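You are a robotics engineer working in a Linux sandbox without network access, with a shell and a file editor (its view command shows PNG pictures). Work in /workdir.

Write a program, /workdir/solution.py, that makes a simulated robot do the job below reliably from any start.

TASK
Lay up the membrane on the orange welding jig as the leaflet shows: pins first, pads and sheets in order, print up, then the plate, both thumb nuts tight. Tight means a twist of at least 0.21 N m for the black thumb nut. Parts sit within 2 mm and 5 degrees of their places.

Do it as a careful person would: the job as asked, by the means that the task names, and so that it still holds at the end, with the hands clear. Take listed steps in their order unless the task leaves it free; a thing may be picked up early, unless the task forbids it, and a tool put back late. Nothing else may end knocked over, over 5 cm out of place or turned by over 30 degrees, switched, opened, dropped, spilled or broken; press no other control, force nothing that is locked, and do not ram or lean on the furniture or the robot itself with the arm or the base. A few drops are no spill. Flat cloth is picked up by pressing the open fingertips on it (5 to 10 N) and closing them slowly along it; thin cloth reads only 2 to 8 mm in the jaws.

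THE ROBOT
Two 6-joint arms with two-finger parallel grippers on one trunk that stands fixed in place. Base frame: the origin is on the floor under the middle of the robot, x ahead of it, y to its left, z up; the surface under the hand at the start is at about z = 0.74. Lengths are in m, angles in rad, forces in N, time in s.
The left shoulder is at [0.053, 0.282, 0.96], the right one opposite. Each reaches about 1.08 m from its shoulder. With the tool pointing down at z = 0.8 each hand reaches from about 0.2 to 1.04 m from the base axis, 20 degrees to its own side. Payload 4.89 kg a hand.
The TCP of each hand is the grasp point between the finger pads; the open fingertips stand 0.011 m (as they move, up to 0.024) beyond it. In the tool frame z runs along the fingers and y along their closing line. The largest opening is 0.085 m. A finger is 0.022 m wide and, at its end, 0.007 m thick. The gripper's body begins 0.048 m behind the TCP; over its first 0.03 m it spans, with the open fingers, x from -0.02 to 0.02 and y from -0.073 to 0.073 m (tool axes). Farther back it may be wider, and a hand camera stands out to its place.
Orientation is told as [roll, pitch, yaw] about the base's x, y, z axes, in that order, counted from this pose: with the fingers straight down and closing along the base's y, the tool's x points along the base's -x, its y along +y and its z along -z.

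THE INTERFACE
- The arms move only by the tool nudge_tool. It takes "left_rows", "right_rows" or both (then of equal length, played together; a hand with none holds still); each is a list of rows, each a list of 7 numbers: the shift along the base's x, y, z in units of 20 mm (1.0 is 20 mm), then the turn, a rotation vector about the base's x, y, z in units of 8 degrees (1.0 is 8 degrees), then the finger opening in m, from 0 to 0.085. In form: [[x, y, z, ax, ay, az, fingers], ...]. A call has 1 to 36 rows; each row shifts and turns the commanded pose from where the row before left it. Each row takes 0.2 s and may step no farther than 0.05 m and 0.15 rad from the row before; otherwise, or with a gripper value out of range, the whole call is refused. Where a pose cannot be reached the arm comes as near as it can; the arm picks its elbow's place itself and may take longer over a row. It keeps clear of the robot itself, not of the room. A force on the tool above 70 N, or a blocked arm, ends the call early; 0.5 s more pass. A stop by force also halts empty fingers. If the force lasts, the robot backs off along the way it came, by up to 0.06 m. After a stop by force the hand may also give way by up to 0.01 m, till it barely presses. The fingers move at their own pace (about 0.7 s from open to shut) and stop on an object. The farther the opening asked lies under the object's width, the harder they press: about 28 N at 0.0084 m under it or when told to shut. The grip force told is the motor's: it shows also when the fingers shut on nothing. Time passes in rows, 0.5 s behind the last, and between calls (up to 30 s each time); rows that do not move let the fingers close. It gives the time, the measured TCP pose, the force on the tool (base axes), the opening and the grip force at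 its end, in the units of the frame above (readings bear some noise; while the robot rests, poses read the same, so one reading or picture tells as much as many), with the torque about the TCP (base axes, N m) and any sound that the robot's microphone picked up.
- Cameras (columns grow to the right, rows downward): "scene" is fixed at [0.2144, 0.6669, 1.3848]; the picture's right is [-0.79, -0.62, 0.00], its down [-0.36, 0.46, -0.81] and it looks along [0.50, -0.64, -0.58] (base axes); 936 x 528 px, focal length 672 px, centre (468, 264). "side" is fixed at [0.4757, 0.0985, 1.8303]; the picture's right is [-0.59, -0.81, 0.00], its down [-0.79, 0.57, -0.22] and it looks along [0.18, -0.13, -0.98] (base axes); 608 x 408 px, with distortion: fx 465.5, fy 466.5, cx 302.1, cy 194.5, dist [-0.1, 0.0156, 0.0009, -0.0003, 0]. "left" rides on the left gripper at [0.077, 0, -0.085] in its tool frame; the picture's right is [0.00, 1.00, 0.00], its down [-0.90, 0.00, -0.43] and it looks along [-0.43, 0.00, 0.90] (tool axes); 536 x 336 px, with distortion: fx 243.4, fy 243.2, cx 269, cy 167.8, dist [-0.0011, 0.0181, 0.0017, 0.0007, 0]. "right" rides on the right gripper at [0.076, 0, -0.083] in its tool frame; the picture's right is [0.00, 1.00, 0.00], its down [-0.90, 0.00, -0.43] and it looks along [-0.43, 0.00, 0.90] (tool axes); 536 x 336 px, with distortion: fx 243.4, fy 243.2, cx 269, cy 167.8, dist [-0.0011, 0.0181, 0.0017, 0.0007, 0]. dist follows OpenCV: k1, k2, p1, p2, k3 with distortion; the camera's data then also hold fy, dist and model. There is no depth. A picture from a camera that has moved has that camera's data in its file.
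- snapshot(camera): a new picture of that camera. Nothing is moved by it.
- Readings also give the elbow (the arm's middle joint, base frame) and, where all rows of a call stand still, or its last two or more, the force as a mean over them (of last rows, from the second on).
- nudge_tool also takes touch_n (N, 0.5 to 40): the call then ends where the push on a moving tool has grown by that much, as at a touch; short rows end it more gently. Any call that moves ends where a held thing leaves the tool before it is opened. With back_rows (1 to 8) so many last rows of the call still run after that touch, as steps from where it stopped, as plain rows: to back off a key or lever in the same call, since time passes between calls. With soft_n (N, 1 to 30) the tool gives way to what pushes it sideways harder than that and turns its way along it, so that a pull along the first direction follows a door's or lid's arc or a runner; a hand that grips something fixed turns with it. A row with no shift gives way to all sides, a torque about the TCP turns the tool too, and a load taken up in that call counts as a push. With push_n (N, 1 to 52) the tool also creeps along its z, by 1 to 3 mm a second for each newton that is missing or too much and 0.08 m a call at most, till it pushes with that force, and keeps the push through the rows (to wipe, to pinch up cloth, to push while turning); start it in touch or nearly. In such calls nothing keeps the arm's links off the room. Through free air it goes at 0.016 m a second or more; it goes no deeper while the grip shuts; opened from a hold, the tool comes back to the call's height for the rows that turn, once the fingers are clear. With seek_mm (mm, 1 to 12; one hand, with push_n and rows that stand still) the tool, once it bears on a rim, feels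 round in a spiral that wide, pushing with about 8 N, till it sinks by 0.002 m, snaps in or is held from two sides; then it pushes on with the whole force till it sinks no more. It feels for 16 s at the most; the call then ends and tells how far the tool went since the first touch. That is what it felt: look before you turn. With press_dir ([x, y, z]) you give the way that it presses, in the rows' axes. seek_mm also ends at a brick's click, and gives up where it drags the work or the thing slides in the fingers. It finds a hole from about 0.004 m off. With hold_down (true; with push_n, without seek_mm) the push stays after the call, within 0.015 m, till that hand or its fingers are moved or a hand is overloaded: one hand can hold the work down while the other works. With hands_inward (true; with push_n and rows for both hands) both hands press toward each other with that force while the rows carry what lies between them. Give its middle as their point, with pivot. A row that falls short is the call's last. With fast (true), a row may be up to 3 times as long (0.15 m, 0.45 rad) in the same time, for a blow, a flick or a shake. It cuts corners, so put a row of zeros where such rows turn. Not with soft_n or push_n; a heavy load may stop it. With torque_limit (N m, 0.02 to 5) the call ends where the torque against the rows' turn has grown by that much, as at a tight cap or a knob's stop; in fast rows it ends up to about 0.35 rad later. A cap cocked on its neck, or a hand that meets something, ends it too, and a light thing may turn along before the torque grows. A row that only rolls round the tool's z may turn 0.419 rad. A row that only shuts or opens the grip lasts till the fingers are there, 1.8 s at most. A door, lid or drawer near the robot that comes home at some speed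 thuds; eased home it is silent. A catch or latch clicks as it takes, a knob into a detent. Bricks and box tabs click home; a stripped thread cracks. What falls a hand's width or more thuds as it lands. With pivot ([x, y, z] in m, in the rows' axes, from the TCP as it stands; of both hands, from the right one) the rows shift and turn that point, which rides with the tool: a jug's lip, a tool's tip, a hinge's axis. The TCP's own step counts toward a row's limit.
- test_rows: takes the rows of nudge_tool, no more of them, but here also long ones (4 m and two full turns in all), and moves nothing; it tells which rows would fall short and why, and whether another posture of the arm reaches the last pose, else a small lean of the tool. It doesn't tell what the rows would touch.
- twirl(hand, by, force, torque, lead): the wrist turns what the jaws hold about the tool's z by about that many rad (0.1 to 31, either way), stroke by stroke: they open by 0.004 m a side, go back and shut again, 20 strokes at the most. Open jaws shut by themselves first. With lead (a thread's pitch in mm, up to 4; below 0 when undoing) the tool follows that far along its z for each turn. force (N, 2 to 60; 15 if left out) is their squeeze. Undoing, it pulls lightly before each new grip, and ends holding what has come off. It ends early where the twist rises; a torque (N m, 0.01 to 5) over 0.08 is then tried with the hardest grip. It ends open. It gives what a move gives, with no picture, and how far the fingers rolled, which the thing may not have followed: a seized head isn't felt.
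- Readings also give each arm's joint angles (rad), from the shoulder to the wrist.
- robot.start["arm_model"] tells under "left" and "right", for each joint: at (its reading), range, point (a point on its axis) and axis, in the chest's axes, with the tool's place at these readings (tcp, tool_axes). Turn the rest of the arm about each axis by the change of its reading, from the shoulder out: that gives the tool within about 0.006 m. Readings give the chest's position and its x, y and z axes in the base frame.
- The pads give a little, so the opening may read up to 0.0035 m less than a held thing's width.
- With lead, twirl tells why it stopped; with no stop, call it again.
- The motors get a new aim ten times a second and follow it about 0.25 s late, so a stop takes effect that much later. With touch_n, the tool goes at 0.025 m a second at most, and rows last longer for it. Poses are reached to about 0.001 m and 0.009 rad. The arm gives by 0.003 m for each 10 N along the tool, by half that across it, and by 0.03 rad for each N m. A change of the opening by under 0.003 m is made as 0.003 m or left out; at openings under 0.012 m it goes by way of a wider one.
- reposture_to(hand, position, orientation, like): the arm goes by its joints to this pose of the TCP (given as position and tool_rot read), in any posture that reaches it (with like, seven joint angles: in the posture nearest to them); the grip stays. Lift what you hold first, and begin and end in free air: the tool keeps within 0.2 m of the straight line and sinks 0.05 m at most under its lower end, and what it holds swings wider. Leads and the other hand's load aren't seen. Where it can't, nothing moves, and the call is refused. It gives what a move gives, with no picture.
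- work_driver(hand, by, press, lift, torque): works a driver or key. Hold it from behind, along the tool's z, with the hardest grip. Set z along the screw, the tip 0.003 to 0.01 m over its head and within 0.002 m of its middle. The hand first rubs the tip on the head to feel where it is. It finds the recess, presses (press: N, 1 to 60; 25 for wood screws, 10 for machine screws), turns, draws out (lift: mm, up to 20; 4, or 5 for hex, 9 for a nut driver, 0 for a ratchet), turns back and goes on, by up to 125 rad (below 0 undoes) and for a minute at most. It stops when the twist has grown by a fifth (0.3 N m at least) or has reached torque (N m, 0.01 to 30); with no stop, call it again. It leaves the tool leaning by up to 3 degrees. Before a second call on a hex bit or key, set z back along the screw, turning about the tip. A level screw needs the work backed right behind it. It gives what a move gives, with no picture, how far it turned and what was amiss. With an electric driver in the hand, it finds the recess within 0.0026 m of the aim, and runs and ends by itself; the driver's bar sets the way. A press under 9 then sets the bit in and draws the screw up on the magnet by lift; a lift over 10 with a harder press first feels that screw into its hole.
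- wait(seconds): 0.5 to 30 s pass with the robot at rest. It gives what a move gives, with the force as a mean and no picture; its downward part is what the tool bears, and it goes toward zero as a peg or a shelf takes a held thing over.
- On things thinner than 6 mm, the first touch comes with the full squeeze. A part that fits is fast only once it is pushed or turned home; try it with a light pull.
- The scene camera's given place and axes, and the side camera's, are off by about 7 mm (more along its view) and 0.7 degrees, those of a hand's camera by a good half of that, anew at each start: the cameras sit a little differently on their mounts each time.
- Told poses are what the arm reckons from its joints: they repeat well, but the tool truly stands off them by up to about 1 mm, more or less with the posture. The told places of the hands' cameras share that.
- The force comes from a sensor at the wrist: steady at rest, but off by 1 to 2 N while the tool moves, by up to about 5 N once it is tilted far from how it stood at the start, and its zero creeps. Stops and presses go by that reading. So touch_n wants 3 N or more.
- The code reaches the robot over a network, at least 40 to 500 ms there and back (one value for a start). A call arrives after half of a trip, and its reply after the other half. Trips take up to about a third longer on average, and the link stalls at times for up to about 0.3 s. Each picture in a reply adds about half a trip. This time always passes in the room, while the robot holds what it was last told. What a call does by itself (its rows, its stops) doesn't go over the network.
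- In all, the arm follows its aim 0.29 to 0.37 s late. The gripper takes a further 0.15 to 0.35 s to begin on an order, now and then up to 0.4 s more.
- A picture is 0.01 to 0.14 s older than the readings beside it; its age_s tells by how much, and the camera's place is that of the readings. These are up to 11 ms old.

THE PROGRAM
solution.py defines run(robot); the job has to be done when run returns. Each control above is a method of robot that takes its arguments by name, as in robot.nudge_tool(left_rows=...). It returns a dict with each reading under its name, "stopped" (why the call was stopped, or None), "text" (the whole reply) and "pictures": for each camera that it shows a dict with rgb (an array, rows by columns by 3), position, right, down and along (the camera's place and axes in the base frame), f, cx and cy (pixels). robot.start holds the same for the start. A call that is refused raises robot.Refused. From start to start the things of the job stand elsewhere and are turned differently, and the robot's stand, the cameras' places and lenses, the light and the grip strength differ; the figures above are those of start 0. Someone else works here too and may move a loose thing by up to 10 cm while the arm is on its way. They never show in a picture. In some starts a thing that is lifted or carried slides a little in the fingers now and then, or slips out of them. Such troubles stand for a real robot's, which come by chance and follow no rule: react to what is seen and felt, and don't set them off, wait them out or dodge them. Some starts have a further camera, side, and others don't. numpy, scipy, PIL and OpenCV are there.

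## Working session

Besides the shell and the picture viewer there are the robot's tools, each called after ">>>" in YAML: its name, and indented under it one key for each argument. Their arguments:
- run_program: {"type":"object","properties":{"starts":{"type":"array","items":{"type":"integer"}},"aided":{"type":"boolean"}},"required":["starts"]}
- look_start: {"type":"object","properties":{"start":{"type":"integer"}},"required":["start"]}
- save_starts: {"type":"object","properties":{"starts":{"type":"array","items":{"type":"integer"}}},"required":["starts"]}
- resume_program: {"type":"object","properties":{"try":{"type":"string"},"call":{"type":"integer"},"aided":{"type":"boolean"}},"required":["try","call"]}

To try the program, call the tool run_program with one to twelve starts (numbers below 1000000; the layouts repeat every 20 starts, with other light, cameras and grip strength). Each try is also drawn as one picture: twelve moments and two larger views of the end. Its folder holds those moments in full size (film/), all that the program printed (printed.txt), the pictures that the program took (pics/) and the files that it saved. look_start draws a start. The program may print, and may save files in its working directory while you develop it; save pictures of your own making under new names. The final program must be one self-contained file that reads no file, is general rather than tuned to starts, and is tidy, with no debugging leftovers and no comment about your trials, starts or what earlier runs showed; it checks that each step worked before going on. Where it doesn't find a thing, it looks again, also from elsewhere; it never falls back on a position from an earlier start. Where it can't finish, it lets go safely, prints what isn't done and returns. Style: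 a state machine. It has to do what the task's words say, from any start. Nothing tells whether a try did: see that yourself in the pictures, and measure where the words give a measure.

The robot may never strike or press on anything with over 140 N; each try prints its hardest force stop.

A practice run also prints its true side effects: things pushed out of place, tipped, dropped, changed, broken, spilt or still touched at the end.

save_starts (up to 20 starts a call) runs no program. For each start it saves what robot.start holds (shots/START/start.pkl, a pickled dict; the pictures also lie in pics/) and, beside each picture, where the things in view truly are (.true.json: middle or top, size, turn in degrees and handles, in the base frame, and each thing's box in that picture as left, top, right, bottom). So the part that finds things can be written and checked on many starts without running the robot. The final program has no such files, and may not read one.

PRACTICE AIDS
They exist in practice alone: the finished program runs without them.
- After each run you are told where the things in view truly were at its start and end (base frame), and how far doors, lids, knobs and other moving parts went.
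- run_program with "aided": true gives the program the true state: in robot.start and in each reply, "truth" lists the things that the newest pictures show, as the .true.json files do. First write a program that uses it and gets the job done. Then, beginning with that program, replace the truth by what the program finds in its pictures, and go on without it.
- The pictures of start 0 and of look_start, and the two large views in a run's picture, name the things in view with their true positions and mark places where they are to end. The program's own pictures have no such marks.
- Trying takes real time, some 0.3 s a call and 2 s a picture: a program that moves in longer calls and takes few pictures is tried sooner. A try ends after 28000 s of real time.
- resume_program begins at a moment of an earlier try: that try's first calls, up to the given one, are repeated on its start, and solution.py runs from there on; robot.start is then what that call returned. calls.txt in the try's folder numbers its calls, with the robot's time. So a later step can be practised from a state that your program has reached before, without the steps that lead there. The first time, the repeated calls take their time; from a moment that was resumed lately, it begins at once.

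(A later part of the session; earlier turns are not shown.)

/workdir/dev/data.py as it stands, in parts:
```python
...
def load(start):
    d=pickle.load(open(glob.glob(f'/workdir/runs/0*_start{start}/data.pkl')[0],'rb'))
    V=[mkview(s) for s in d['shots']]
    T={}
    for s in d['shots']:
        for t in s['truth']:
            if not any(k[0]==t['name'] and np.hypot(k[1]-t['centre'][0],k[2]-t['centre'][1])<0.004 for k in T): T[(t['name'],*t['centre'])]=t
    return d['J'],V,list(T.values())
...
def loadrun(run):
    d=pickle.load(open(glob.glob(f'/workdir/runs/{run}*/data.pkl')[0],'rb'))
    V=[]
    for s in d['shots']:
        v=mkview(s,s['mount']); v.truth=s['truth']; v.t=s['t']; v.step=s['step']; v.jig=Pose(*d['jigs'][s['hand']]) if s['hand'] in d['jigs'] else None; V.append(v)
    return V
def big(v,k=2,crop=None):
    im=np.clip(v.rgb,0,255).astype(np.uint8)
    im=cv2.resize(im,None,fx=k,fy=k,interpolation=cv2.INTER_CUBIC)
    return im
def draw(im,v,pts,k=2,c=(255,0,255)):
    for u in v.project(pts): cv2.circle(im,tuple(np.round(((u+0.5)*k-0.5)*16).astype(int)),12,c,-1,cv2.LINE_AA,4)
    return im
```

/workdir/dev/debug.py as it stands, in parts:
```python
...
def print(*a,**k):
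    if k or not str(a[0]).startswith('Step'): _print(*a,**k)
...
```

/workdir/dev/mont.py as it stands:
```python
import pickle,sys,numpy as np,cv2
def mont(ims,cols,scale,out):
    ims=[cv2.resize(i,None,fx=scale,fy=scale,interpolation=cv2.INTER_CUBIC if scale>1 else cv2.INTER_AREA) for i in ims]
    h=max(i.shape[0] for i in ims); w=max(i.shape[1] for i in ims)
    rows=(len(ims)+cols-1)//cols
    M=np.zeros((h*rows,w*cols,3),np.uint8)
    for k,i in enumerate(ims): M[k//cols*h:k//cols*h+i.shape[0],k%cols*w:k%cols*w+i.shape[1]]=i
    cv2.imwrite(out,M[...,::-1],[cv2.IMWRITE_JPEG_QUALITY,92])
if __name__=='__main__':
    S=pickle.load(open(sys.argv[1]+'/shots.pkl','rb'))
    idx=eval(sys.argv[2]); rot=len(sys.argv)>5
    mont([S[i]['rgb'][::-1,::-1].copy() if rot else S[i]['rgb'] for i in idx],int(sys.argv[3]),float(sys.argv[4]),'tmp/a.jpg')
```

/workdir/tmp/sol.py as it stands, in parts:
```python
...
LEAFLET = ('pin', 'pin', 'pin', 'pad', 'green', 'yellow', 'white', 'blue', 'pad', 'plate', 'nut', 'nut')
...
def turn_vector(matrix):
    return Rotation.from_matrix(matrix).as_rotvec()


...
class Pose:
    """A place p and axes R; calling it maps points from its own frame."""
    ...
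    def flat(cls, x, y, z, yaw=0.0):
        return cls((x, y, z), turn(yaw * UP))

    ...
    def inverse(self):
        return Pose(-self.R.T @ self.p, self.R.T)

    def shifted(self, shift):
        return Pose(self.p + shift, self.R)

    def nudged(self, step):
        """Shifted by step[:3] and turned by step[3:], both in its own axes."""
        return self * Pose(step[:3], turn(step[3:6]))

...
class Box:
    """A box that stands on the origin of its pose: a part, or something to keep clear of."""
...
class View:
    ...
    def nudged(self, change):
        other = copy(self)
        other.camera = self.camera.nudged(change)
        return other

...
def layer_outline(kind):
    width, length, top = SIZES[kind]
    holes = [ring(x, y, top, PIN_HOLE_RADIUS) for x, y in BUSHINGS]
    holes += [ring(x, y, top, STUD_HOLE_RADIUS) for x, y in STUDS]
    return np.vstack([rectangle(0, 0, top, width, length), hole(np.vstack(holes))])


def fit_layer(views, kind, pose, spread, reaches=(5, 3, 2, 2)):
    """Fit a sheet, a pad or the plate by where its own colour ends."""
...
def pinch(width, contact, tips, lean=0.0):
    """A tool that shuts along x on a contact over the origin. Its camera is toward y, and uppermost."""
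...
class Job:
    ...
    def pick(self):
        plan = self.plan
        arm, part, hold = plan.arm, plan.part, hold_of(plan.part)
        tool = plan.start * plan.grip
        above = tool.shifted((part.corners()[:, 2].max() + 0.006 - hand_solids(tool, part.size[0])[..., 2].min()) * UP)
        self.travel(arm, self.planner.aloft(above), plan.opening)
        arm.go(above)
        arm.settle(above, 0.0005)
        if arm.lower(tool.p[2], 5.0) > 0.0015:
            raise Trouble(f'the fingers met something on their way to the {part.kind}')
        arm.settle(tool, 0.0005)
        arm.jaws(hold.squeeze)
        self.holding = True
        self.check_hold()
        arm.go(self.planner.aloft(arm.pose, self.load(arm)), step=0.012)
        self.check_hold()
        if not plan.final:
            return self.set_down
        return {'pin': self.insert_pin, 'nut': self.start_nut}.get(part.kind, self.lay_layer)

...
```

```bash
cd /workdir && cat > tmp/w1.py <<'P'
from data import *
V=loadrun('011_start41'); W=loadrun('011_start47'); X=loadrun('011_start52')
ims=[]
for R in (V,W,X):
    for i,v in enumerate(R):
        if v.tag=='insert_pin':
            im=big(v,4); 
            cs,_=cv2.findContours(cv2.resize((v.clear<0.5).astype(np.uint8),None,fx=4,fy=4,interpolation=0),cv2.RETR_LIST,cv2.CHAIN_APPROX_SIMPLE)
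            if len(ims)%2: cv2.drawContours(im,cs,-1,(255,0,255),1)
            im=im[4*170:4*290,4*225:4*315].copy(); cv2.putText(im,str(i),(5,20),0,0.7,(255,255,255),2); ims.append(im)
ims=ims[:15]
im=np.vstack([np.hstack(ims[k:k+5]) for k in (0,5,10)])
cv2.imwrite('tmp/a.png',im[...,::-1])
P
tmp/py tmp/w1.py; grep -v "nudge_tool\|look #" runs/011_start52/log.txt | cut -c1-220 | head -40
```

```text
== 0 step 0 find_jig
== 4 step 0 calibrate
   cal [(array([0.6206, 0.0168, 0.7398]), np.float64(-0.21), array([  0.6,   4. ,  -1.1,  -7.3, -10. ,  -7.3])), (array([0.6205, 0.0181, 0.7399]), np.float64(0.06), array([ 1.4,  0.9, -4.8,  5.9, -0.8, -0.6]))]
== 55 step 0 survey
   parts [('pad', 0.682, -0.279, 0.77), ('pad', 0.683, 0.314, 0.77), ('green', 0.764, -0.277, 0.768), ('yellow', 0.765, 0.31, 0.768), ('blue', 0.601, 0.312, 0.769), ('white', 0.6, -0.275, 0.768), ('plate', 0.799, 0.026, 
== 92 step 0 choose
   plan pin [0.432  0.2718 0.7544]  right c0.5 o0.024 ang[50.  0.  0.] -> seat [0.6084 0.1001 0.7559] ang[40.  0.  0.] truth [0.431, 0.272, 0.754] yaw -3.0 tilt 0 err [ 1.  -0.2  0.4]
== 92 step 0 inspect
   plan pin [0.432 0.272 0.755]  right c0.5 o0.024 ang[50.  0.  0.] -> seat [0.6084 0.1001 0.7559] ang[40.  0.  0.] truth [0.431, 0.272, 0.754] yaw -3.0 tilt 0 err [ 1. -0.  1.]
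== 116 step 0 pick
== 138 step 0 insert_pin
   inhand share 0.50 n 3 d [-0.  -0.8  0. ] rot [0. 0. 0.] truth [0.608, 0.099, 0.826] yaw -13.0 tilt 1 err [ 0.5  1.  -0.3]
   inhand share 0.50 n 3 d [-0.  -0.7  0. ] rot [0. 0. 0.] truth [0.608, 0.099, 0.787] yaw -13.0 tilt 1 err [ 0.9  0.8 -0.7]
   inhand share 0.50 n 3 d [-0.1 -0.7  0. ] rot [0. 0. 0.] truth [0.608, 0.1, 0.786] yaw -13.0 tilt 1 err [0.9 1.1 0.1]
   inhand share 0.50 n 3 d [-0.1 -0.6  0. ] rot [0. 0. 0.] truth [0.608, 0.099, 0.786] yaw -13.0 tilt 1 err [ 1.2  1.2 -0.1]
== 181 step 0 check_pin
   seen share 0.82 n 23 d [-0.4 -0.   1. ] rot [0. 0. 0.] truth [0.608, 0.099, 0.77] yaw -13.0 tilt 0 err [0.7 0.8 1.4]
== 185 step 0 next_step
== 185 step 1 choose
   plan pin [0.73   0.017  0.7583]  right c0.5 o0.024 ang[20.  0.  0.] -> seat [ 0.6205 -0.0639  0.7559] ang[70.  0.  0.] truth [0.73, 0.017, 0.758] yaw -90.0 tilt 0 err [0.  0.  0.3]
== 185 step 1 inspect
   plan pin [0.7309 0.0179 0.7589]  right c0.5 o0.024 ang[20.  0.  0.] -> seat [ 0.6205 -0.0639  0.7559] ang[70.  0.  0.] truth [0.73, 0.017, 0.758] yaw -90.0 tilt 0 err [0.9 0.9 0.9]
== 191 step 1 pick
== 208 step 1 insert_pin
   inhand share 0.50 n 2 d [-0.   0.1  0. ] rot [0. 0. 0.] truth [0.62, -0.065, 0.826] yaw -40.0 tilt 1 err [0.7 1.2 0.7]
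   inhand share 0.50 n 2 d [-0.   0.4 -0. ] rot [0. 0. 0.] truth [0.62, -0.065, 0.786] yaw -40.0 tilt 1 err [0.2 0.8 0.8]
== 223 step 1 check_pin
   seen share 0.96 n 27 d [-0.4 -0.   0.2] rot [0. 0. 0.] truth [0.62, -0.065, 0.77] yaw -40.0 tilt 0 err [0.9 1.  0.6]
== 227 step 1 next_step
== 227 step 2 choose
   plan pin [0.547  0.2682 0.7548]  left c1.0 o0.024 ang[-20.   0.   0.] -> seat [0.6329 0.0988 0.7558] ang[-30.   0.   0.] truth [0.608, 0.099, 0.77] yaw -13.0 tilt 0 err [-61.  169.2 -15.2]
== 227 step 2 inspect
!! TROUBLE the pin is not where it was
== 236 step 2 recover
== 236 step 2 survey
   parts [('pad', 0.682, -0.279, 0.769), ('pad', 0.683, 0.314, 0.77), ('green', 0.765, -0.277, 0.768), ('yellow', 0.765, 0.31, 0.769), ('blue', 0.601, 0.312, 0.769), ('white', 0.601, -0.275, 0.769), ('plate', 0.8, 0.026,
== 272 step 2 choose
   plan pin [ 0.8452 -0.1542  0.7544]  right c1.2 o0.024 ang[-0.  0.  0.] -> seat [0.6324 0.1001 0.7559] ang[-10.   0.   0.] truth [0.844, -0.155, 0.754] yaw 142.0 tilt 0 err [1.2 0.8 0.4]
== 272 step 2 inspect
   plan pin [ 0.8453 -0.1544  0.7554]  right c1.2 o0.024 ang[-0.  0.  0.] -> seat [0.6324 0.1001 0.7559] ang[-10.   0.   0.] truth [0.844, -0.155, 0.754] yaw 142.0 tilt 0 err [1.3 0.6 1.4]
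```

View /workdir/tmp/a.png

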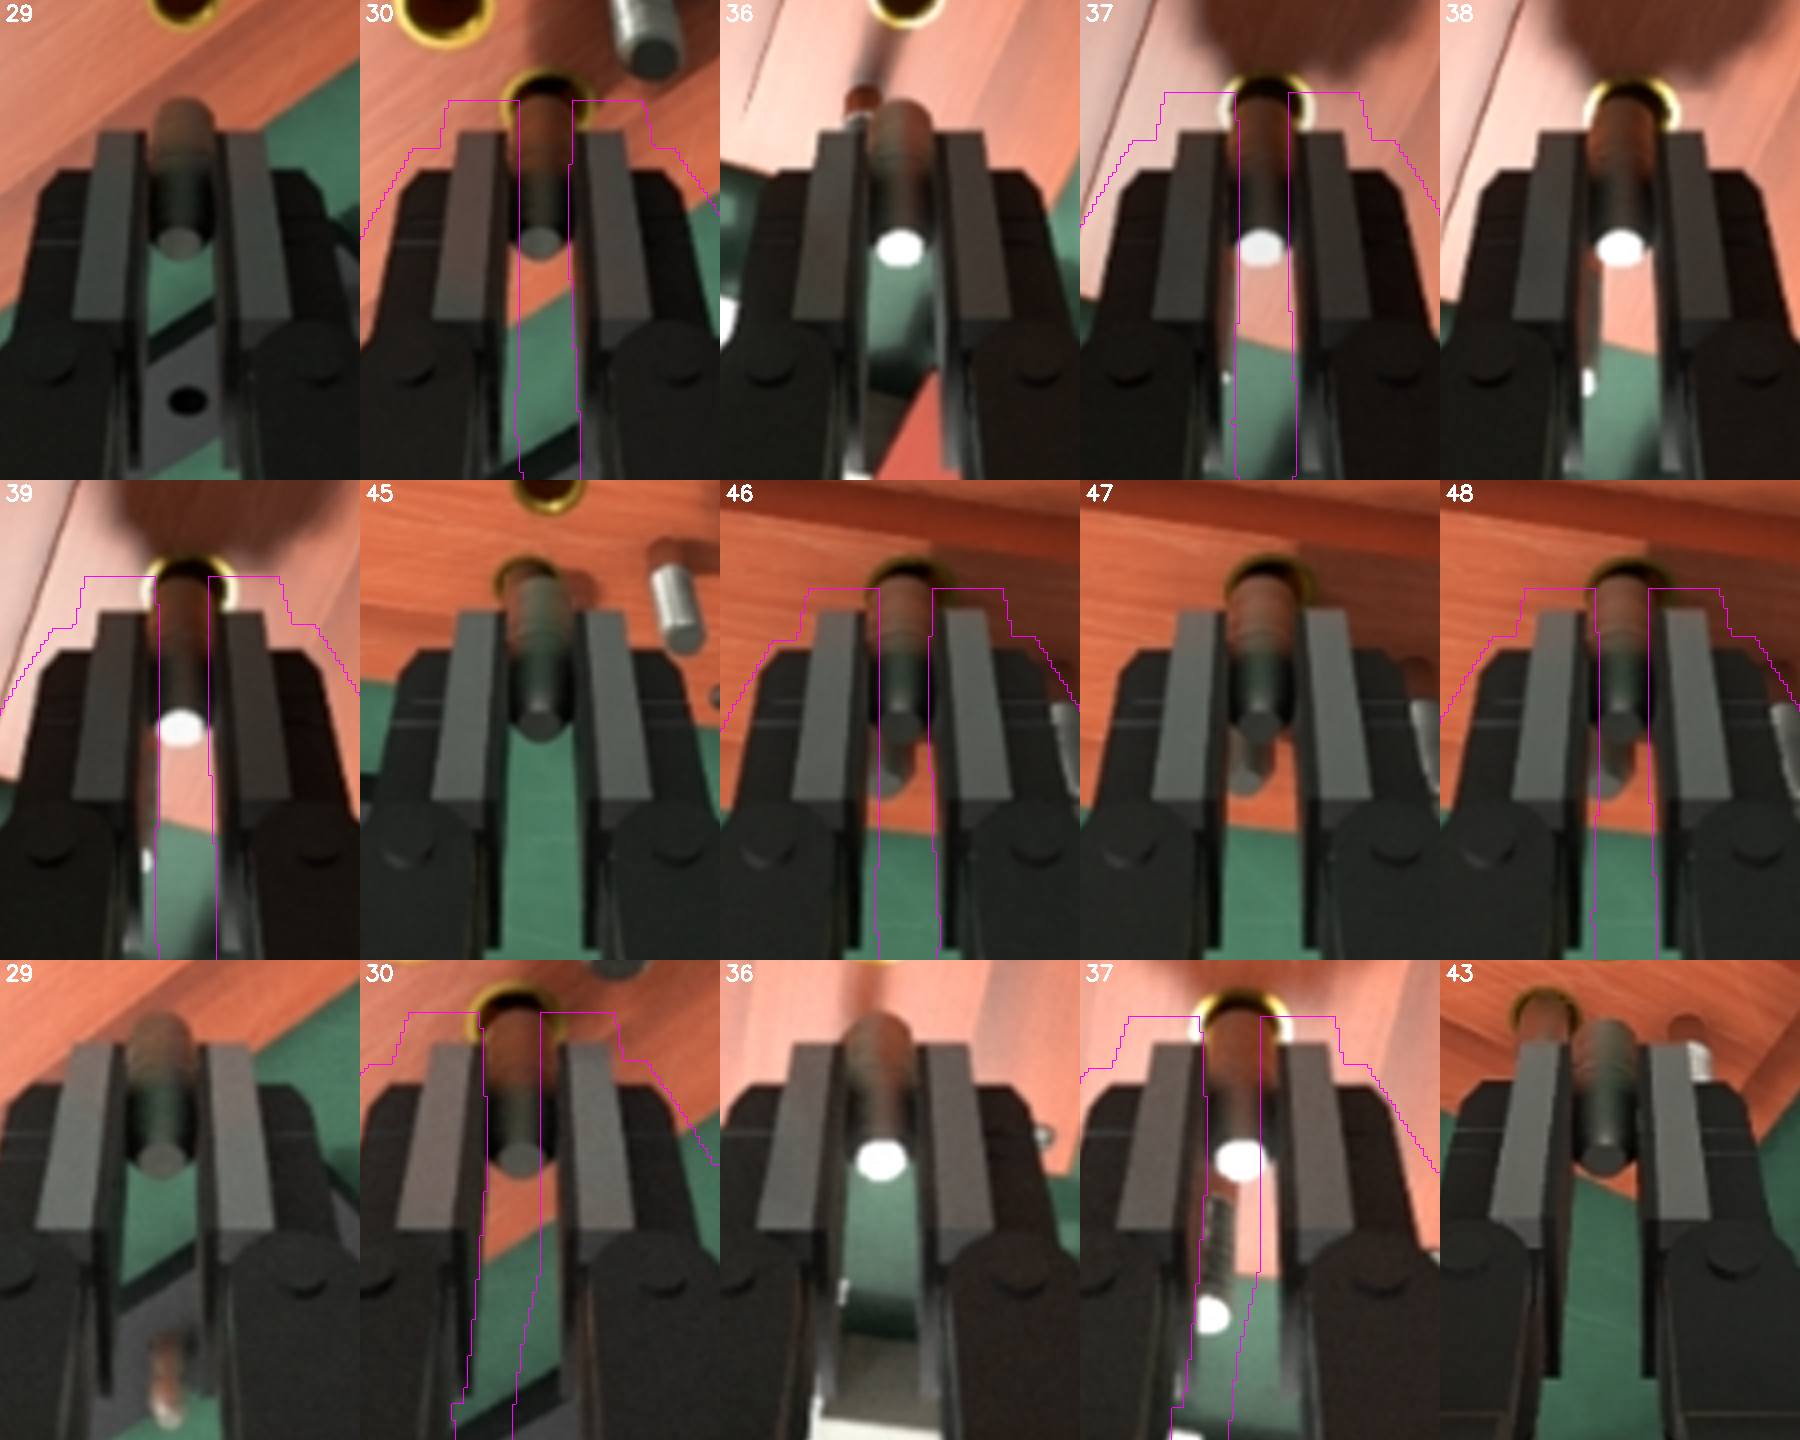

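```bash
cd /workdir && cat > tmp/w2.py <<'P'
from data import *
import time,itertools
def tr(v,kind):
    T=[t for t in v.truth if kind in t['name']]
    return max(T,key=lambda t:t['centre'][2])
ims=[]
for run in ('011_start41','011_start47','011_start52'):
  V=loadrun(run)
  for i,v in enumerate(V):
    if v.tag!='lay_layer': continue
    kind=LEAFLET[v.step]; t=tr(v,kind)
    g=pinch(0.05,0,-0.008).shifted((0,0.03,0))
    if (v.tool*g.inverse()).R[1,1]<0: g=Pose.flat(0,0,0,np.pi)*g
    t0=time.time(); fits=[]
    for a,dx,dz in itertools.product((0,-.05,.05,-.1,.1),(0,-.003,.003),(0,.004)):
        pose=v.tool.nudged((dx,0,dz,0,a,0))*g.inverse()
        fits.append(fit_layer([v],kind,pose,(0.001,0.002,0.002,0.025,0.01,0.01),(4,2,2)))
    f=max(fits,key=lambda f:f.count); d=g*v.tool.inverse()*f.pose
    print(run[-2:],i,kind,f'{time.time()-t0:.1f}s share {f.share:.2f} n {f.count} first {fits[0].count} d',(d.p*1e3).round(1),np.degrees(turn_vector(d.R)).round(1),'tilt',np.degrees(f.pose.tilt).round(1),t['tilt'],'err',((Box(kind,f.pose).middle-t['centre'])*1e3).round(1),sorted(x.count for x in fits)[::-1][:12])
    if len(ims)<4 and i in (61,51,52,54): ims.append(draw(big(v),v,f.pose(layer_outline(kind)[:,:3]),c=(0,255,255)))
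im=np.vstack([np.hstack(ims[:2]),np.hstack(ims[2:])])
cv2.imwrite('tmp/a.png',im[...,::-1])
P
tmp/py tmp/w2.py
```

```text
41 54 pad 0.2s share 0.74 n 64 first 62 d [-0.2  0.1  1.1] [-0.3 -0.  -0.4] tilt 0.2 0 err [-0.6 -1.2  0.4] [64, 64, 64, 63, 62, 60, 60, 60, 54, 54, 51, 51]
41 55 pad 0.2s share 0.78 n 77 first 64 d [-0.4 -0.2  1.4] [-0.3 -0.  -0.3] tilt 0.2 0 err [-0.  -1.2  0.6] [77, 67, 66, 66, 65, 64, 64, 62, 54, 53, 53, 43]
41 56 pad 0.2s share 0.80 n 74 first 64 d [-0.5 -0.2  1.6] [-0.4 -0.  -0.3] tilt 0.4 0 err [-0.8 -0.7  1. ] [74, 71, 67, 65, 65, 64, 64, 63, 56, 45, 42, 42]
41 61 green 0.2s share 0.89 n 79 first 71 d [0.8 0.2 0.7] [0.5 0.  0. ] tilt 0.7 0 err [ 0.1 -0.2  1.2] [79, 77, 75, 74, 73, 72, 71, 70, 70, 70, 69, 68]
41 62 green 0.2s share 0.91 n 83 first 83 d [ 0.5  0.4 -0.1] [0.1 0.  0.1] tilt 3.7 4 err [ 0.1 -0.7  1. ] [83, 83, 82, 82, 77, 77, 69, 63, 62, 62, 61, 61]
41 63 green 0.2s share 0.86 n 79 first 79 d [ 0.5  0.2 -0.1] [-0.2  0.   0.2] tilt 3.9 4 err [ 0.8 -0.8  0.4] [79, 79, 79, 76, 76, 74, 74, 73, 63, 62, 62, 60]
41 64 green 0.2s share 0.88 n 81 first 81 d [0.5 0.2 0.2] [-0.1  0.   0.1] tilt 3.9 4 err [ 0.7 -1.   0.9] [81, 78, 78, 77, 76, 74, 72, 69, 68, 64, 62, 62]
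41 69 yellow 0.2s share 0.91 n 88 first 88 d [-0.8  1.4 -0.4] [-0.3 -0.  -0.3] tilt 0.6 1 err [-0.9 -0.5  0.6] [88, 88, 88, 88, 88, 87, 87, 87, 86, 85, 85, 85]
41 70 yellow 0.2s share 0.90 n 88 first 87 d [-0.8  1.1 -1.1] [-0.8  0.  -0.3] tilt 0.4 0 err [-0.7 -0.5 -0.4] [88, 88, 88, 88, 87, 87, 86, 86, 86, 86, 86, 84]
41 71 yellow 0.2s share 0.90 n 88 first 88 d [-0.6  1.1 -0.4] [-0.5 -0.  -0.3] tilt 0.4 1 err [-1.1 -1.2 -0.2] [88, 88, 88, 88, 88, 88, 87, 87, 86, 86, 86, 86]
41 72 yellow 0.2s share 0.93 n 93 first 90 d [-0.7  1.2 -1.2] [-0.7 -0.  -0.3] tilt 0.3 0 err [-0.8 -0.4  0.1] [93, 93, 92, 91, 91, 91, 90, 90, 90, 90, 90, 90]
41 77 white 0.2s share 0.85 n 91 first 87 d [-0.1  0.9  3.4] [-2.1 -0.   0.1] tilt 2.7 1 err [-0.2 -0.3  3.8] [91, 90, 90, 88, 88, 88, 88, 87, 87, 87, 87, 87]
41 78 white 0.2s share 0.80 n 88 first 86 d [-0.3  0.2 -0.4] [ 0.1 -0.   0.1] tilt 0.2 0 err [-0.6 -1.4  0.1] [88, 87, 86, 86, 86, 86, 86, 86, 86, 85, 85, 81]
41 79 white 0.3s share 0.81 n 88 first 86 d [ 0.1  0.1 -0.3] [ 0.1 -0.   0.1] tilt 0.4 1 err [ 0.1 -0.7  0.1] [88, 88, 87, 87, 87, 86, 86, 86, 85, 85, 82, 82]
47 51 pad 0.2s share 0.76 n 51 first 36 d [-0.1  0.5 -5.6] [-4.4 -0.  -0. ] tilt 4.1 3 err [-0.1  0.8  0. ] [51, 50, 49, 49, 49, 49, 48, 45, 42, 41, 41, 41]
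47 52 pad 0.2s share 0.63 n 45 first 30 d [-0.1  0.5 -5.3] [-3.6 -0.   0.1] tilt 1.1 1 err [-0.7  0.7  0.9] [45, 45, 44, 42, 41, 39, 38, 37, 35, 34, 32, 32]
47 53 pad 0.2s share 0.59 n 42 first 36 d [-0.3  0.4 -4.8] [-3.3 -0.   0. ] tilt 0.3 0 err [-0.2  0.7  1.4] [42, 41, 41, 40, 37, 36, 36, 34, 34, 32, 31, 29]
47 54 pad 0.2s share 0.59 n 41 first 33 d [-0.3  0.2 -4.6] [-3.5 -0.   0. ] tilt 0.1 0 err [-0.4  0.8  0.7] [41, 40, 38, 38, 37, 35, 34, 33, 33, 32, 31, 29]
47 73 pad 0.2s share 0.81 n 60 first 57 d [0.7 0.9 0.4] [ 0.9 -0.  -0.2] tilt 1.2 1 err [0.4 0.4 1.3] [60, 58, 57, 57, 56, 54, 54, 47, 46, 45, 45, 44]
47 74 pad 0.2s share 0.66 n 48 first 48 d [ 0.3  1.  -0.6] [ 0.2 -0.  -0.2] tilt 0.2 0 err [0.2 0.9 0.3] [48, 46, 45, 44, 44, 44, 43, 42, 42, 41, 38, 35]
47 75 pad 0.2s share 0.64 n 48 first 48 d [ 0.6  1.  -0.7] [ 0.1 -0.  -0.2] tilt 0.7 0 err [0.7 0.5 0.2] [48, 48, 48, 47, 47, 45, 45, 45, 45, 43, 43, 42]
47 76 pad 0.2s share 0.68 n 50 first 50 d [ 0.5  0.6 -0.1] [ 0.2 -0.  -0.2] tilt 0.3 0 err [ 0.2 -0.1  0.4] [50, 46, 45, 44, 44, 43, 43, 43, 39, 36, 35, 34]
52 69 pad 0.2s share 0.86 n 68 first 57 d [ 1.5  0.8 -3.7] [-3.6 -0.   0.2] tilt 3.4 3 err [1.8 0.9 0.4] [68, 68, 67, 61, 57, 52, 52, 49, 44, 41, 41, 40]
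52 70 pad 0.2s share 0.75 n 61 first 54 d [ 0.6  0.2 -3.8] [-3.6 -0.   0.3] tilt 0.2 0 err [1.  0.7 0.2] [61, 60, 58, 58, 57, 56, 54, 54, 51, 51, 47, 47]
52 71 pad 0.2s share 0.75 n 61 first 55 d [ 0.8 -0.  -3.2] [-3.4 -0.   0.2] tilt 0.2 0 err [0.9 0.5 1. ] [61, 61, 59, 58, 57, 55, 55, 48, 48, 48, 45, 40]
52 72 pad 0.2s share 0.79 n 63 first 52 d [ 0.9  0.3 -3.6] [-3.6 -0.   0.3] tilt 0.4 0 err [0.7 0.5 0.8] [63, 62, 61, 61, 61, 61, 60, 59, 52, 51, 50, 46]
52 91 pad 0.2s share 0.80 n 61 first 57 d [ 0.2  0.9 -0.4] [-0.2 -0.1  0.2] tilt 0.6 1 err [ 0.1 -0.3  0.6] [61, 59, 58, 58, 57, 57, 55, 55, 53, 49, 49, 48]
52 92 pad 0.2s share 0.78 n 57 first 50 d [-0.4  0.9 -1.2] [-0.5  0.1  0.3] tilt 0.2 0 err [-0.1 -0.2 -0.6] [57, 56, 56, 54, 53, 51, 50, 48, 47, 47, 41, 41]
52 93 pad 0.2s share 0.75 n 57 first 55 d [-0.   0.8 -1.8] [-0.9  0.   0.3] tilt 1.0 1 err [ 0.4 -0.4 -0.3] [57, 56, 55, 55, 55, 54, 53, 46, 46, 46, 45, 44]
52 94 pad 0.2s share 0.84 n 64 first 58 d [-0.2  0.5 -1.3] [-0.9  0.   0.3] tilt 0.6 0 err [ 0.4 -0.5 -0.7] [64, 62, 61, 60, 59, 59, 58, 58, 54, 51, 48, 44]
```

View /workdir/tmp/a.png

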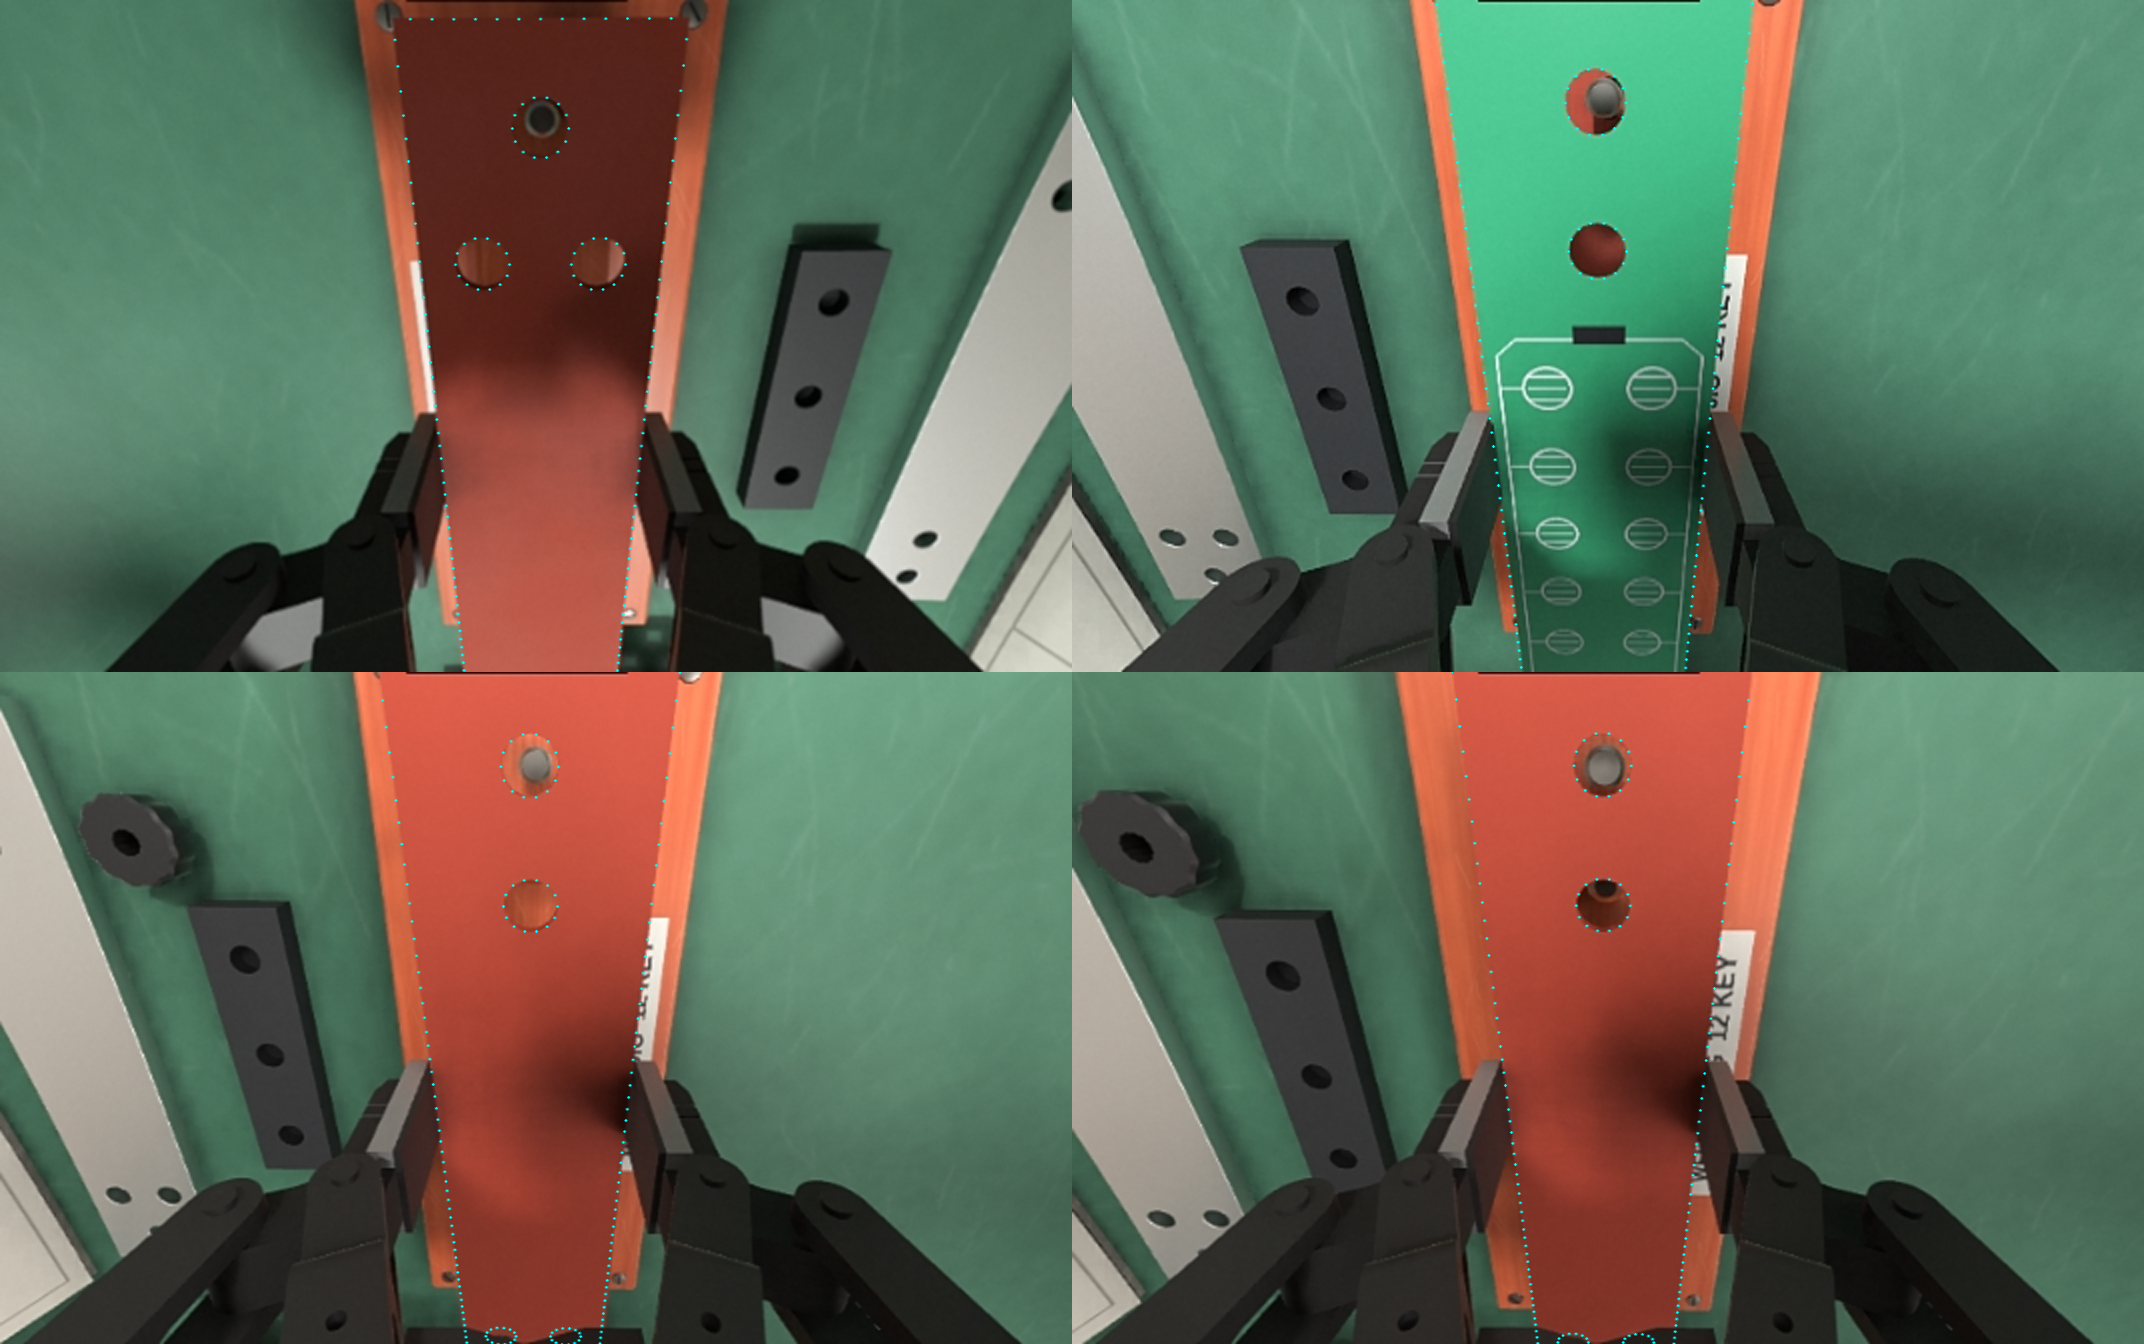

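```bash
cd /workdir && sed -i 's/^    t0=time.time(); fits=\[\]/    v.opening=0.075; m=v.told.inverse()*v.camera; v.remount(np.r_[m.p,turn_vector(m.R)]); t0=time.time(); fits=[]/' tmp/w2.py && tmp/py tmp/w2.py
```

```text
41 54 pad 0.2s share 0.74 n 90 first 86 d [-0.2  0.1  1.9] [-0.7 -0.  -0.3] tilt 0.6 0 err [-0.6 -1.1  1.2] [90, 90, 89, 88, 88, 88, 86, 85, 84, 84, 83, 82]
41 55 pad 0.2s share 0.82 n 100 first 88 d [-0.5 -0.2  1.2] [-0.2 -0.  -0.4] tilt 0.3 0 err [-0.  -1.2  0.5] [100, 98, 93, 91, 90, 90, 88, 88, 88, 87, 84, 83]
41 56 pad 0.2s share 0.80 n 95 first 88 d [-0.4 -0.2  1.5] [-0.4 -0.  -0.3] tilt 0.3 0 err [-0.8 -0.7  0.9] [95, 94, 91, 91, 91, 89, 88, 88, 87, 87, 83, 75]
41 61 green 0.2s share 0.77 n 86 first 75 d [0.8 0.2 0.6] [0.4 0.  0.1] tilt 0.7 0 err [ 0.  -0.2  1. ] [86, 77, 75, 75, 75, 72, 71, 68, 67, 66, 65, 65]
41 62 green 0.3s share 0.78 n 87 first 86 d [0.5 0.4 0.2] [0.3 0.  0.1] tilt 3.9 4 err [ 0.1 -0.7  1.2] [87, 87, 86, 86, 85, 75, 72, 68, 63, 63, 63, 62]
41 63 green 0.2s share 0.73 n 85 first 85 d [ 0.3  0.2 -0.9] [-0.6  0.   0.3] tilt 3.5 4 err [ 0.6 -0.7 -0.3] [85, 84, 83, 79, 79, 78, 76, 65, 65, 63, 63, 62]
41 64 green 0.2s share 0.73 n 84 first 84 d [0.5 0.2 0.2] [-0.1  0.   0.2] tilt 3.9 4 err [ 0.7 -1.   0.8] [84, 84, 83, 82, 75, 67, 63, 62, 62, 62, 61, 61]
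41 69 yellow 0.2s share 0.88 n 110 first 104 d [-1.   1.5 -2. ] [-1.3 -0.  -0.2] tilt 1.5 1 err [-1.2 -0.5 -1.1] [110, 107, 106, 106, 105, 105, 105, 105, 105, 105, 104, 104]
41 70 yellow 0.2s share 0.89 n 111 first 103 d [-0.9  1.1 -1.9] [-1.3  0.  -0.2] tilt 0.9 0 err [-0.9 -0.4 -1.2] [111, 111, 109, 108, 108, 108, 105, 104, 103, 103, 103, 103]
41 71 yellow 0.2s share 0.88 n 110 first 102 d [-0.8  1.1 -1.9] [-1.4 -0.  -0.1] tilt 0.4 1 err [-1.3 -1.2 -1.7] [110, 109, 108, 108, 107, 107, 103, 103, 103, 103, 103, 102]
41 72 yellow 0.3s share 0.91 n 114 first 105 d [-0.8  1.2 -1.9] [-1.1 -0.  -0.2] tilt 0.5 0 err [-1.  -0.4 -0.7] [114, 113, 108, 106, 106, 106, 105, 105, 105, 105, 105, 105]
41 77 white 0.2s share 0.76 n 104 first 102 d [ 0.1  0.8 -0.6] [ 0.2 -0.   0.2] tilt 0.3 1 err [ 0.  -0.5 -0.1] [104, 103, 103, 102, 102, 102, 101, 100, 99, 98, 97, 96]
41 78 white 0.3s share 0.75 n 101 first 100 d [-0.3  0.2 -2. ] [ 1.1 -0.   0.2] tilt 1.1 0 err [-0.6 -1.4 -1.5] [101, 101, 101, 100, 99, 95, 95, 95, 94, 94, 94, 93]
41 79 white 0.2s share 0.77 n 102 first 102 d [ 0.1  0.1 -1.1] [ 0.6 -0.   0.1] tilt 0.1 1 err [ 0.2 -0.7 -0.6] [102, 101, 100, 100, 100, 96, 95, 95, 94, 93, 92, 92]
47 51 pad 0.2s share 0.76 n 72 first 64 d [-0.2  0.6 -4.6] [-3.9  0.   0.1] tilt 3.6 3 err [-0.2  0.9  1.1] [72, 71, 71, 71, 70, 69, 69, 66, 65, 65, 64, 64]
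47 52 pad 0.2s share 0.65 n 64 first 55 d [-0.1  0.5 -4.8] [-3.3  0.   0. ] tilt 0.7 1 err [-0.7  0.7  1.4] [64, 63, 63, 63, 62, 62, 60, 57, 56, 56, 55, 53]
47 53 pad 0.2s share 0.63 n 62 first 51 d [-0.3  0.5 -4.3] [-3.  0.  0.] tilt 0.1 0 err [-0.2  0.7  1.8] [62, 62, 61, 60, 60, 58, 56, 55, 54, 53, 51, 51]
47 54 pad 0.2s share 0.63 n 62 first 45 d [-0.4  0.2 -4.3] [-3.4 -0.   0. ] tilt 0.1 0 err [-0.5  0.8  1.1] [62, 62, 60, 60, 60, 56, 56, 54, 54, 53, 52, 51]
47 73 pad 0.2s share 0.74 n 73 first 72 d [ 0.6  0.8 -1.1] [-0.1 -0.  -0.1] tilt 0.2 1 err [ 0.2  0.3 -0.1] [73, 73, 72, 72, 69, 69, 67, 66, 66, 65, 64, 63]
47 74 pad 0.2s share 0.70 n 68 first 68 d [ 0.3  0.9 -0.7] [ 0.2 -0.  -0.2] tilt 0.2 0 err [0.2 0.9 0.2] [68, 68, 68, 68, 65, 64, 64, 62, 57, 55, 54, 52]
47 75 pad 0.2s share 0.71 n 70 first 68 d [ 0.6  1.  -1.6] [-0.3 -0.  -0.2] tilt 1.1 0 err [ 0.6  0.5 -0.6] [70, 68, 68, 66, 66, 66, 65, 65, 63, 62, 55, 54]
47 76 pad 0.2s share 0.71 n 70 first 69 d [ 0.4  0.5 -1.1] [-0.3 -0.1 -0.2] tilt 0.4 0 err [ 0.2 -0.2 -0.6] [70, 70, 69, 64, 63, 63, 61, 61, 59, 55, 53, 52]
52 69 pad 0.2s share 0.81 n 83 first 80 d [ 1.4  0.7 -4.3] [-4.  -0.   0.2] tilt 3.8 3 err [ 1.8  0.8 -0.2] [83, 81, 80, 80, 79, 78, 70, 69, 67, 67, 66, 59]
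52 70 pad 0.2s share 0.71 n 74 first 68 d [ 0.6  0.2 -3.9] [-3.7 -0.   0.3] tilt 0.3 0 err [ 1.   0.7 -0. ] [74, 73, 72, 70, 70, 69, 69, 68, 68, 65, 64, 64]
52 71 pad 0.2s share 0.71 n 74 first 71 d [ 0.7  0.  -3.4] [-3.5 -0.   0.3] tilt 0.2 0 err [0.8 0.5 0.8] [74, 74, 74, 74, 73, 71, 71, 71, 64, 62, 61, 61]
52 72 pad 0.3s share 0.75 n 77 first 72 d [ 0.9  0.3 -4.4] [-4.  -0.   0.3] tilt 0.8 0 err [ 0.7  0.6 -0. ] [77, 76, 75, 74, 74, 74, 73, 72, 72, 72, 67, 64]
52 91 pad 0.3s share 0.82 n 80 first 76 d [ 0.1  0.9 -0.7] [-0.3 -0.1  0.2] tilt 0.8 1 err [ 0.1 -0.2  0.3] [80, 76, 76, 76, 76, 75, 75, 75, 74, 71, 69, 69]
52 92 pad 0.3s share 0.79 n 77 first 70 d [-0.5  0.9 -1.4] [-0.6  0.1  0.3] tilt 0.2 0 err [-0.1 -0.2 -0.8] [77, 77, 76, 75, 75, 75, 73, 70, 68, 65, 61, 60]
52 93 pad 0.2s share 0.77 n 75 first 71 d [ 0.1  0.8 -1.8] [-0.9  0.   0.3] tilt 1.0 1 err [ 0.5 -0.4 -0.3] [75, 75, 74, 74, 73, 73, 73, 71, 70, 67, 67, 63]
52 94 pad 0.2s share 0.83 n 81 first 78 d [-0.1  0.5 -1.4] [-0.8  0.1  0.3] tilt 0.5 0 err [ 0.5 -0.5 -0.8] [81, 79, 79, 78, 77, 77, 76, 73, 72, 70, 70, 67]
```

```bash
cd /workdir && head -c 1500 truth_all.txt; echo; python3 - <<'P'
import json,glob,collections
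C=collections.Counter()
for f in glob.glob('shots/*/pics/*.true.json'):
    d=json.load(open(f)); d=d if isinstance(d,list) else d.get('things',d)
    for t in d:
        if 'keycap' not in t['name']: C[(t['name'],t.get('tilt'))]+=1
print(C); print(d[0])
P
```

```text
--- 0 [0.6825, 0.2542, 1.0454] [0.6082, -0.2145, 1.0182] [0.0002, -0.0001, 0.96] [1.0, -0.0002, 0.0] ['scene', 'right', 'left', 'side']
{'name': 'black thumb nut', 'centre': [0.595, 0.034, 0.749], 'size': [0.03, 0.03, 0.017], 'yaw': -117.0, 'tilt': 0, 'foot_top_z': [0.74, 0.757]}
{'name': 'black thumb nut', 'centre': [0.809, 0.148, 0.749], 'size': [0.03, 0.03, 0.017], 'yaw': 126.0, 'tilt': 0, 'foot_top_z': [0.74, 0.757]}
{'name': 'blue face sheet', 'centre': [0.7, 0.312, 0.768], 'size': [0.25, 0.05, 0.001], 'yaw': -89.0, 'tilt': 0, 'foot_top_z': [0.768, 0.769]}
{'name': 'green circuit sheet', 'centre': [0.864, -0.278, 0.768], 'size': [0.25, 0.05, 0.001], 'yaw': -91.0, 'tilt': 0, 'foot_top_z': [0.768, 0.769]}
{'name': 'keycap', 'centre': [0.715, 0.574, 0.751], 'size': [0.018, 0.018, 0.015], 'yaw': -91.0, 'tilt': 0, 'foot_top_z': [0.744, 0.759]}
{'name': 'keycap', 'centre': [0.717, 0.52, 0.751], 'size': [0.018, 0.018, 0.015], 'yaw': -85.0, 'tilt': 0, 'foot_top_z': [0.744, 0.759]}
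{'name': 'keycap', 'centre': [0.764, 0.522, 0.751], 'size': [0.018, 0.018, 0.015], 'yaw': -91.0, 'tilt': 0, 'foot_top_z': [0.744, 0.759]}
{'name': 'keycap', 'centre': [0.815, 0.523, 0.751], 'size': [0.018, 0.018, 0.015], 'yaw': -88.0, 'tilt': 0, 'foot_top_z': [0.744, 0.759]}
{'name': 'pressure plate', 'centre': [0.91, 0.017, 0.744], 'size': [0.25, 0.05, 0.008], 'yaw': -91.0, 'tilt': 0, 'foot_top_z': [0.74, 0.748]}
{'name': 'register pin', 'centre': [0.804, -0.079, 0.754], 'size': [0.01, 0.01, 0.029], '
Counter({('register pin', 0): 232, ('silicone pad', 0): 160, ('black thumb nut', 0): 156, ('green circuit sheet', 0): 80, ('yellow spacer sheet', 0): 80, ('white circuit sheet', 0): 80, ('blue face sheet', 0): 80, ('pressure plate', 0): 80, ('register pin', 90): 8, ('leaflet', 0): 4})
{'name': 'silicone pad', 'centre': [0.632, 0.314, 0.769], 'size': [0.25, 0.05, 0.003], 'yaw': -89.0, 'tilt': 0, 'foot_top_z': [0.768, 0.771], 'box': [208, 102, 389, 139]}
```

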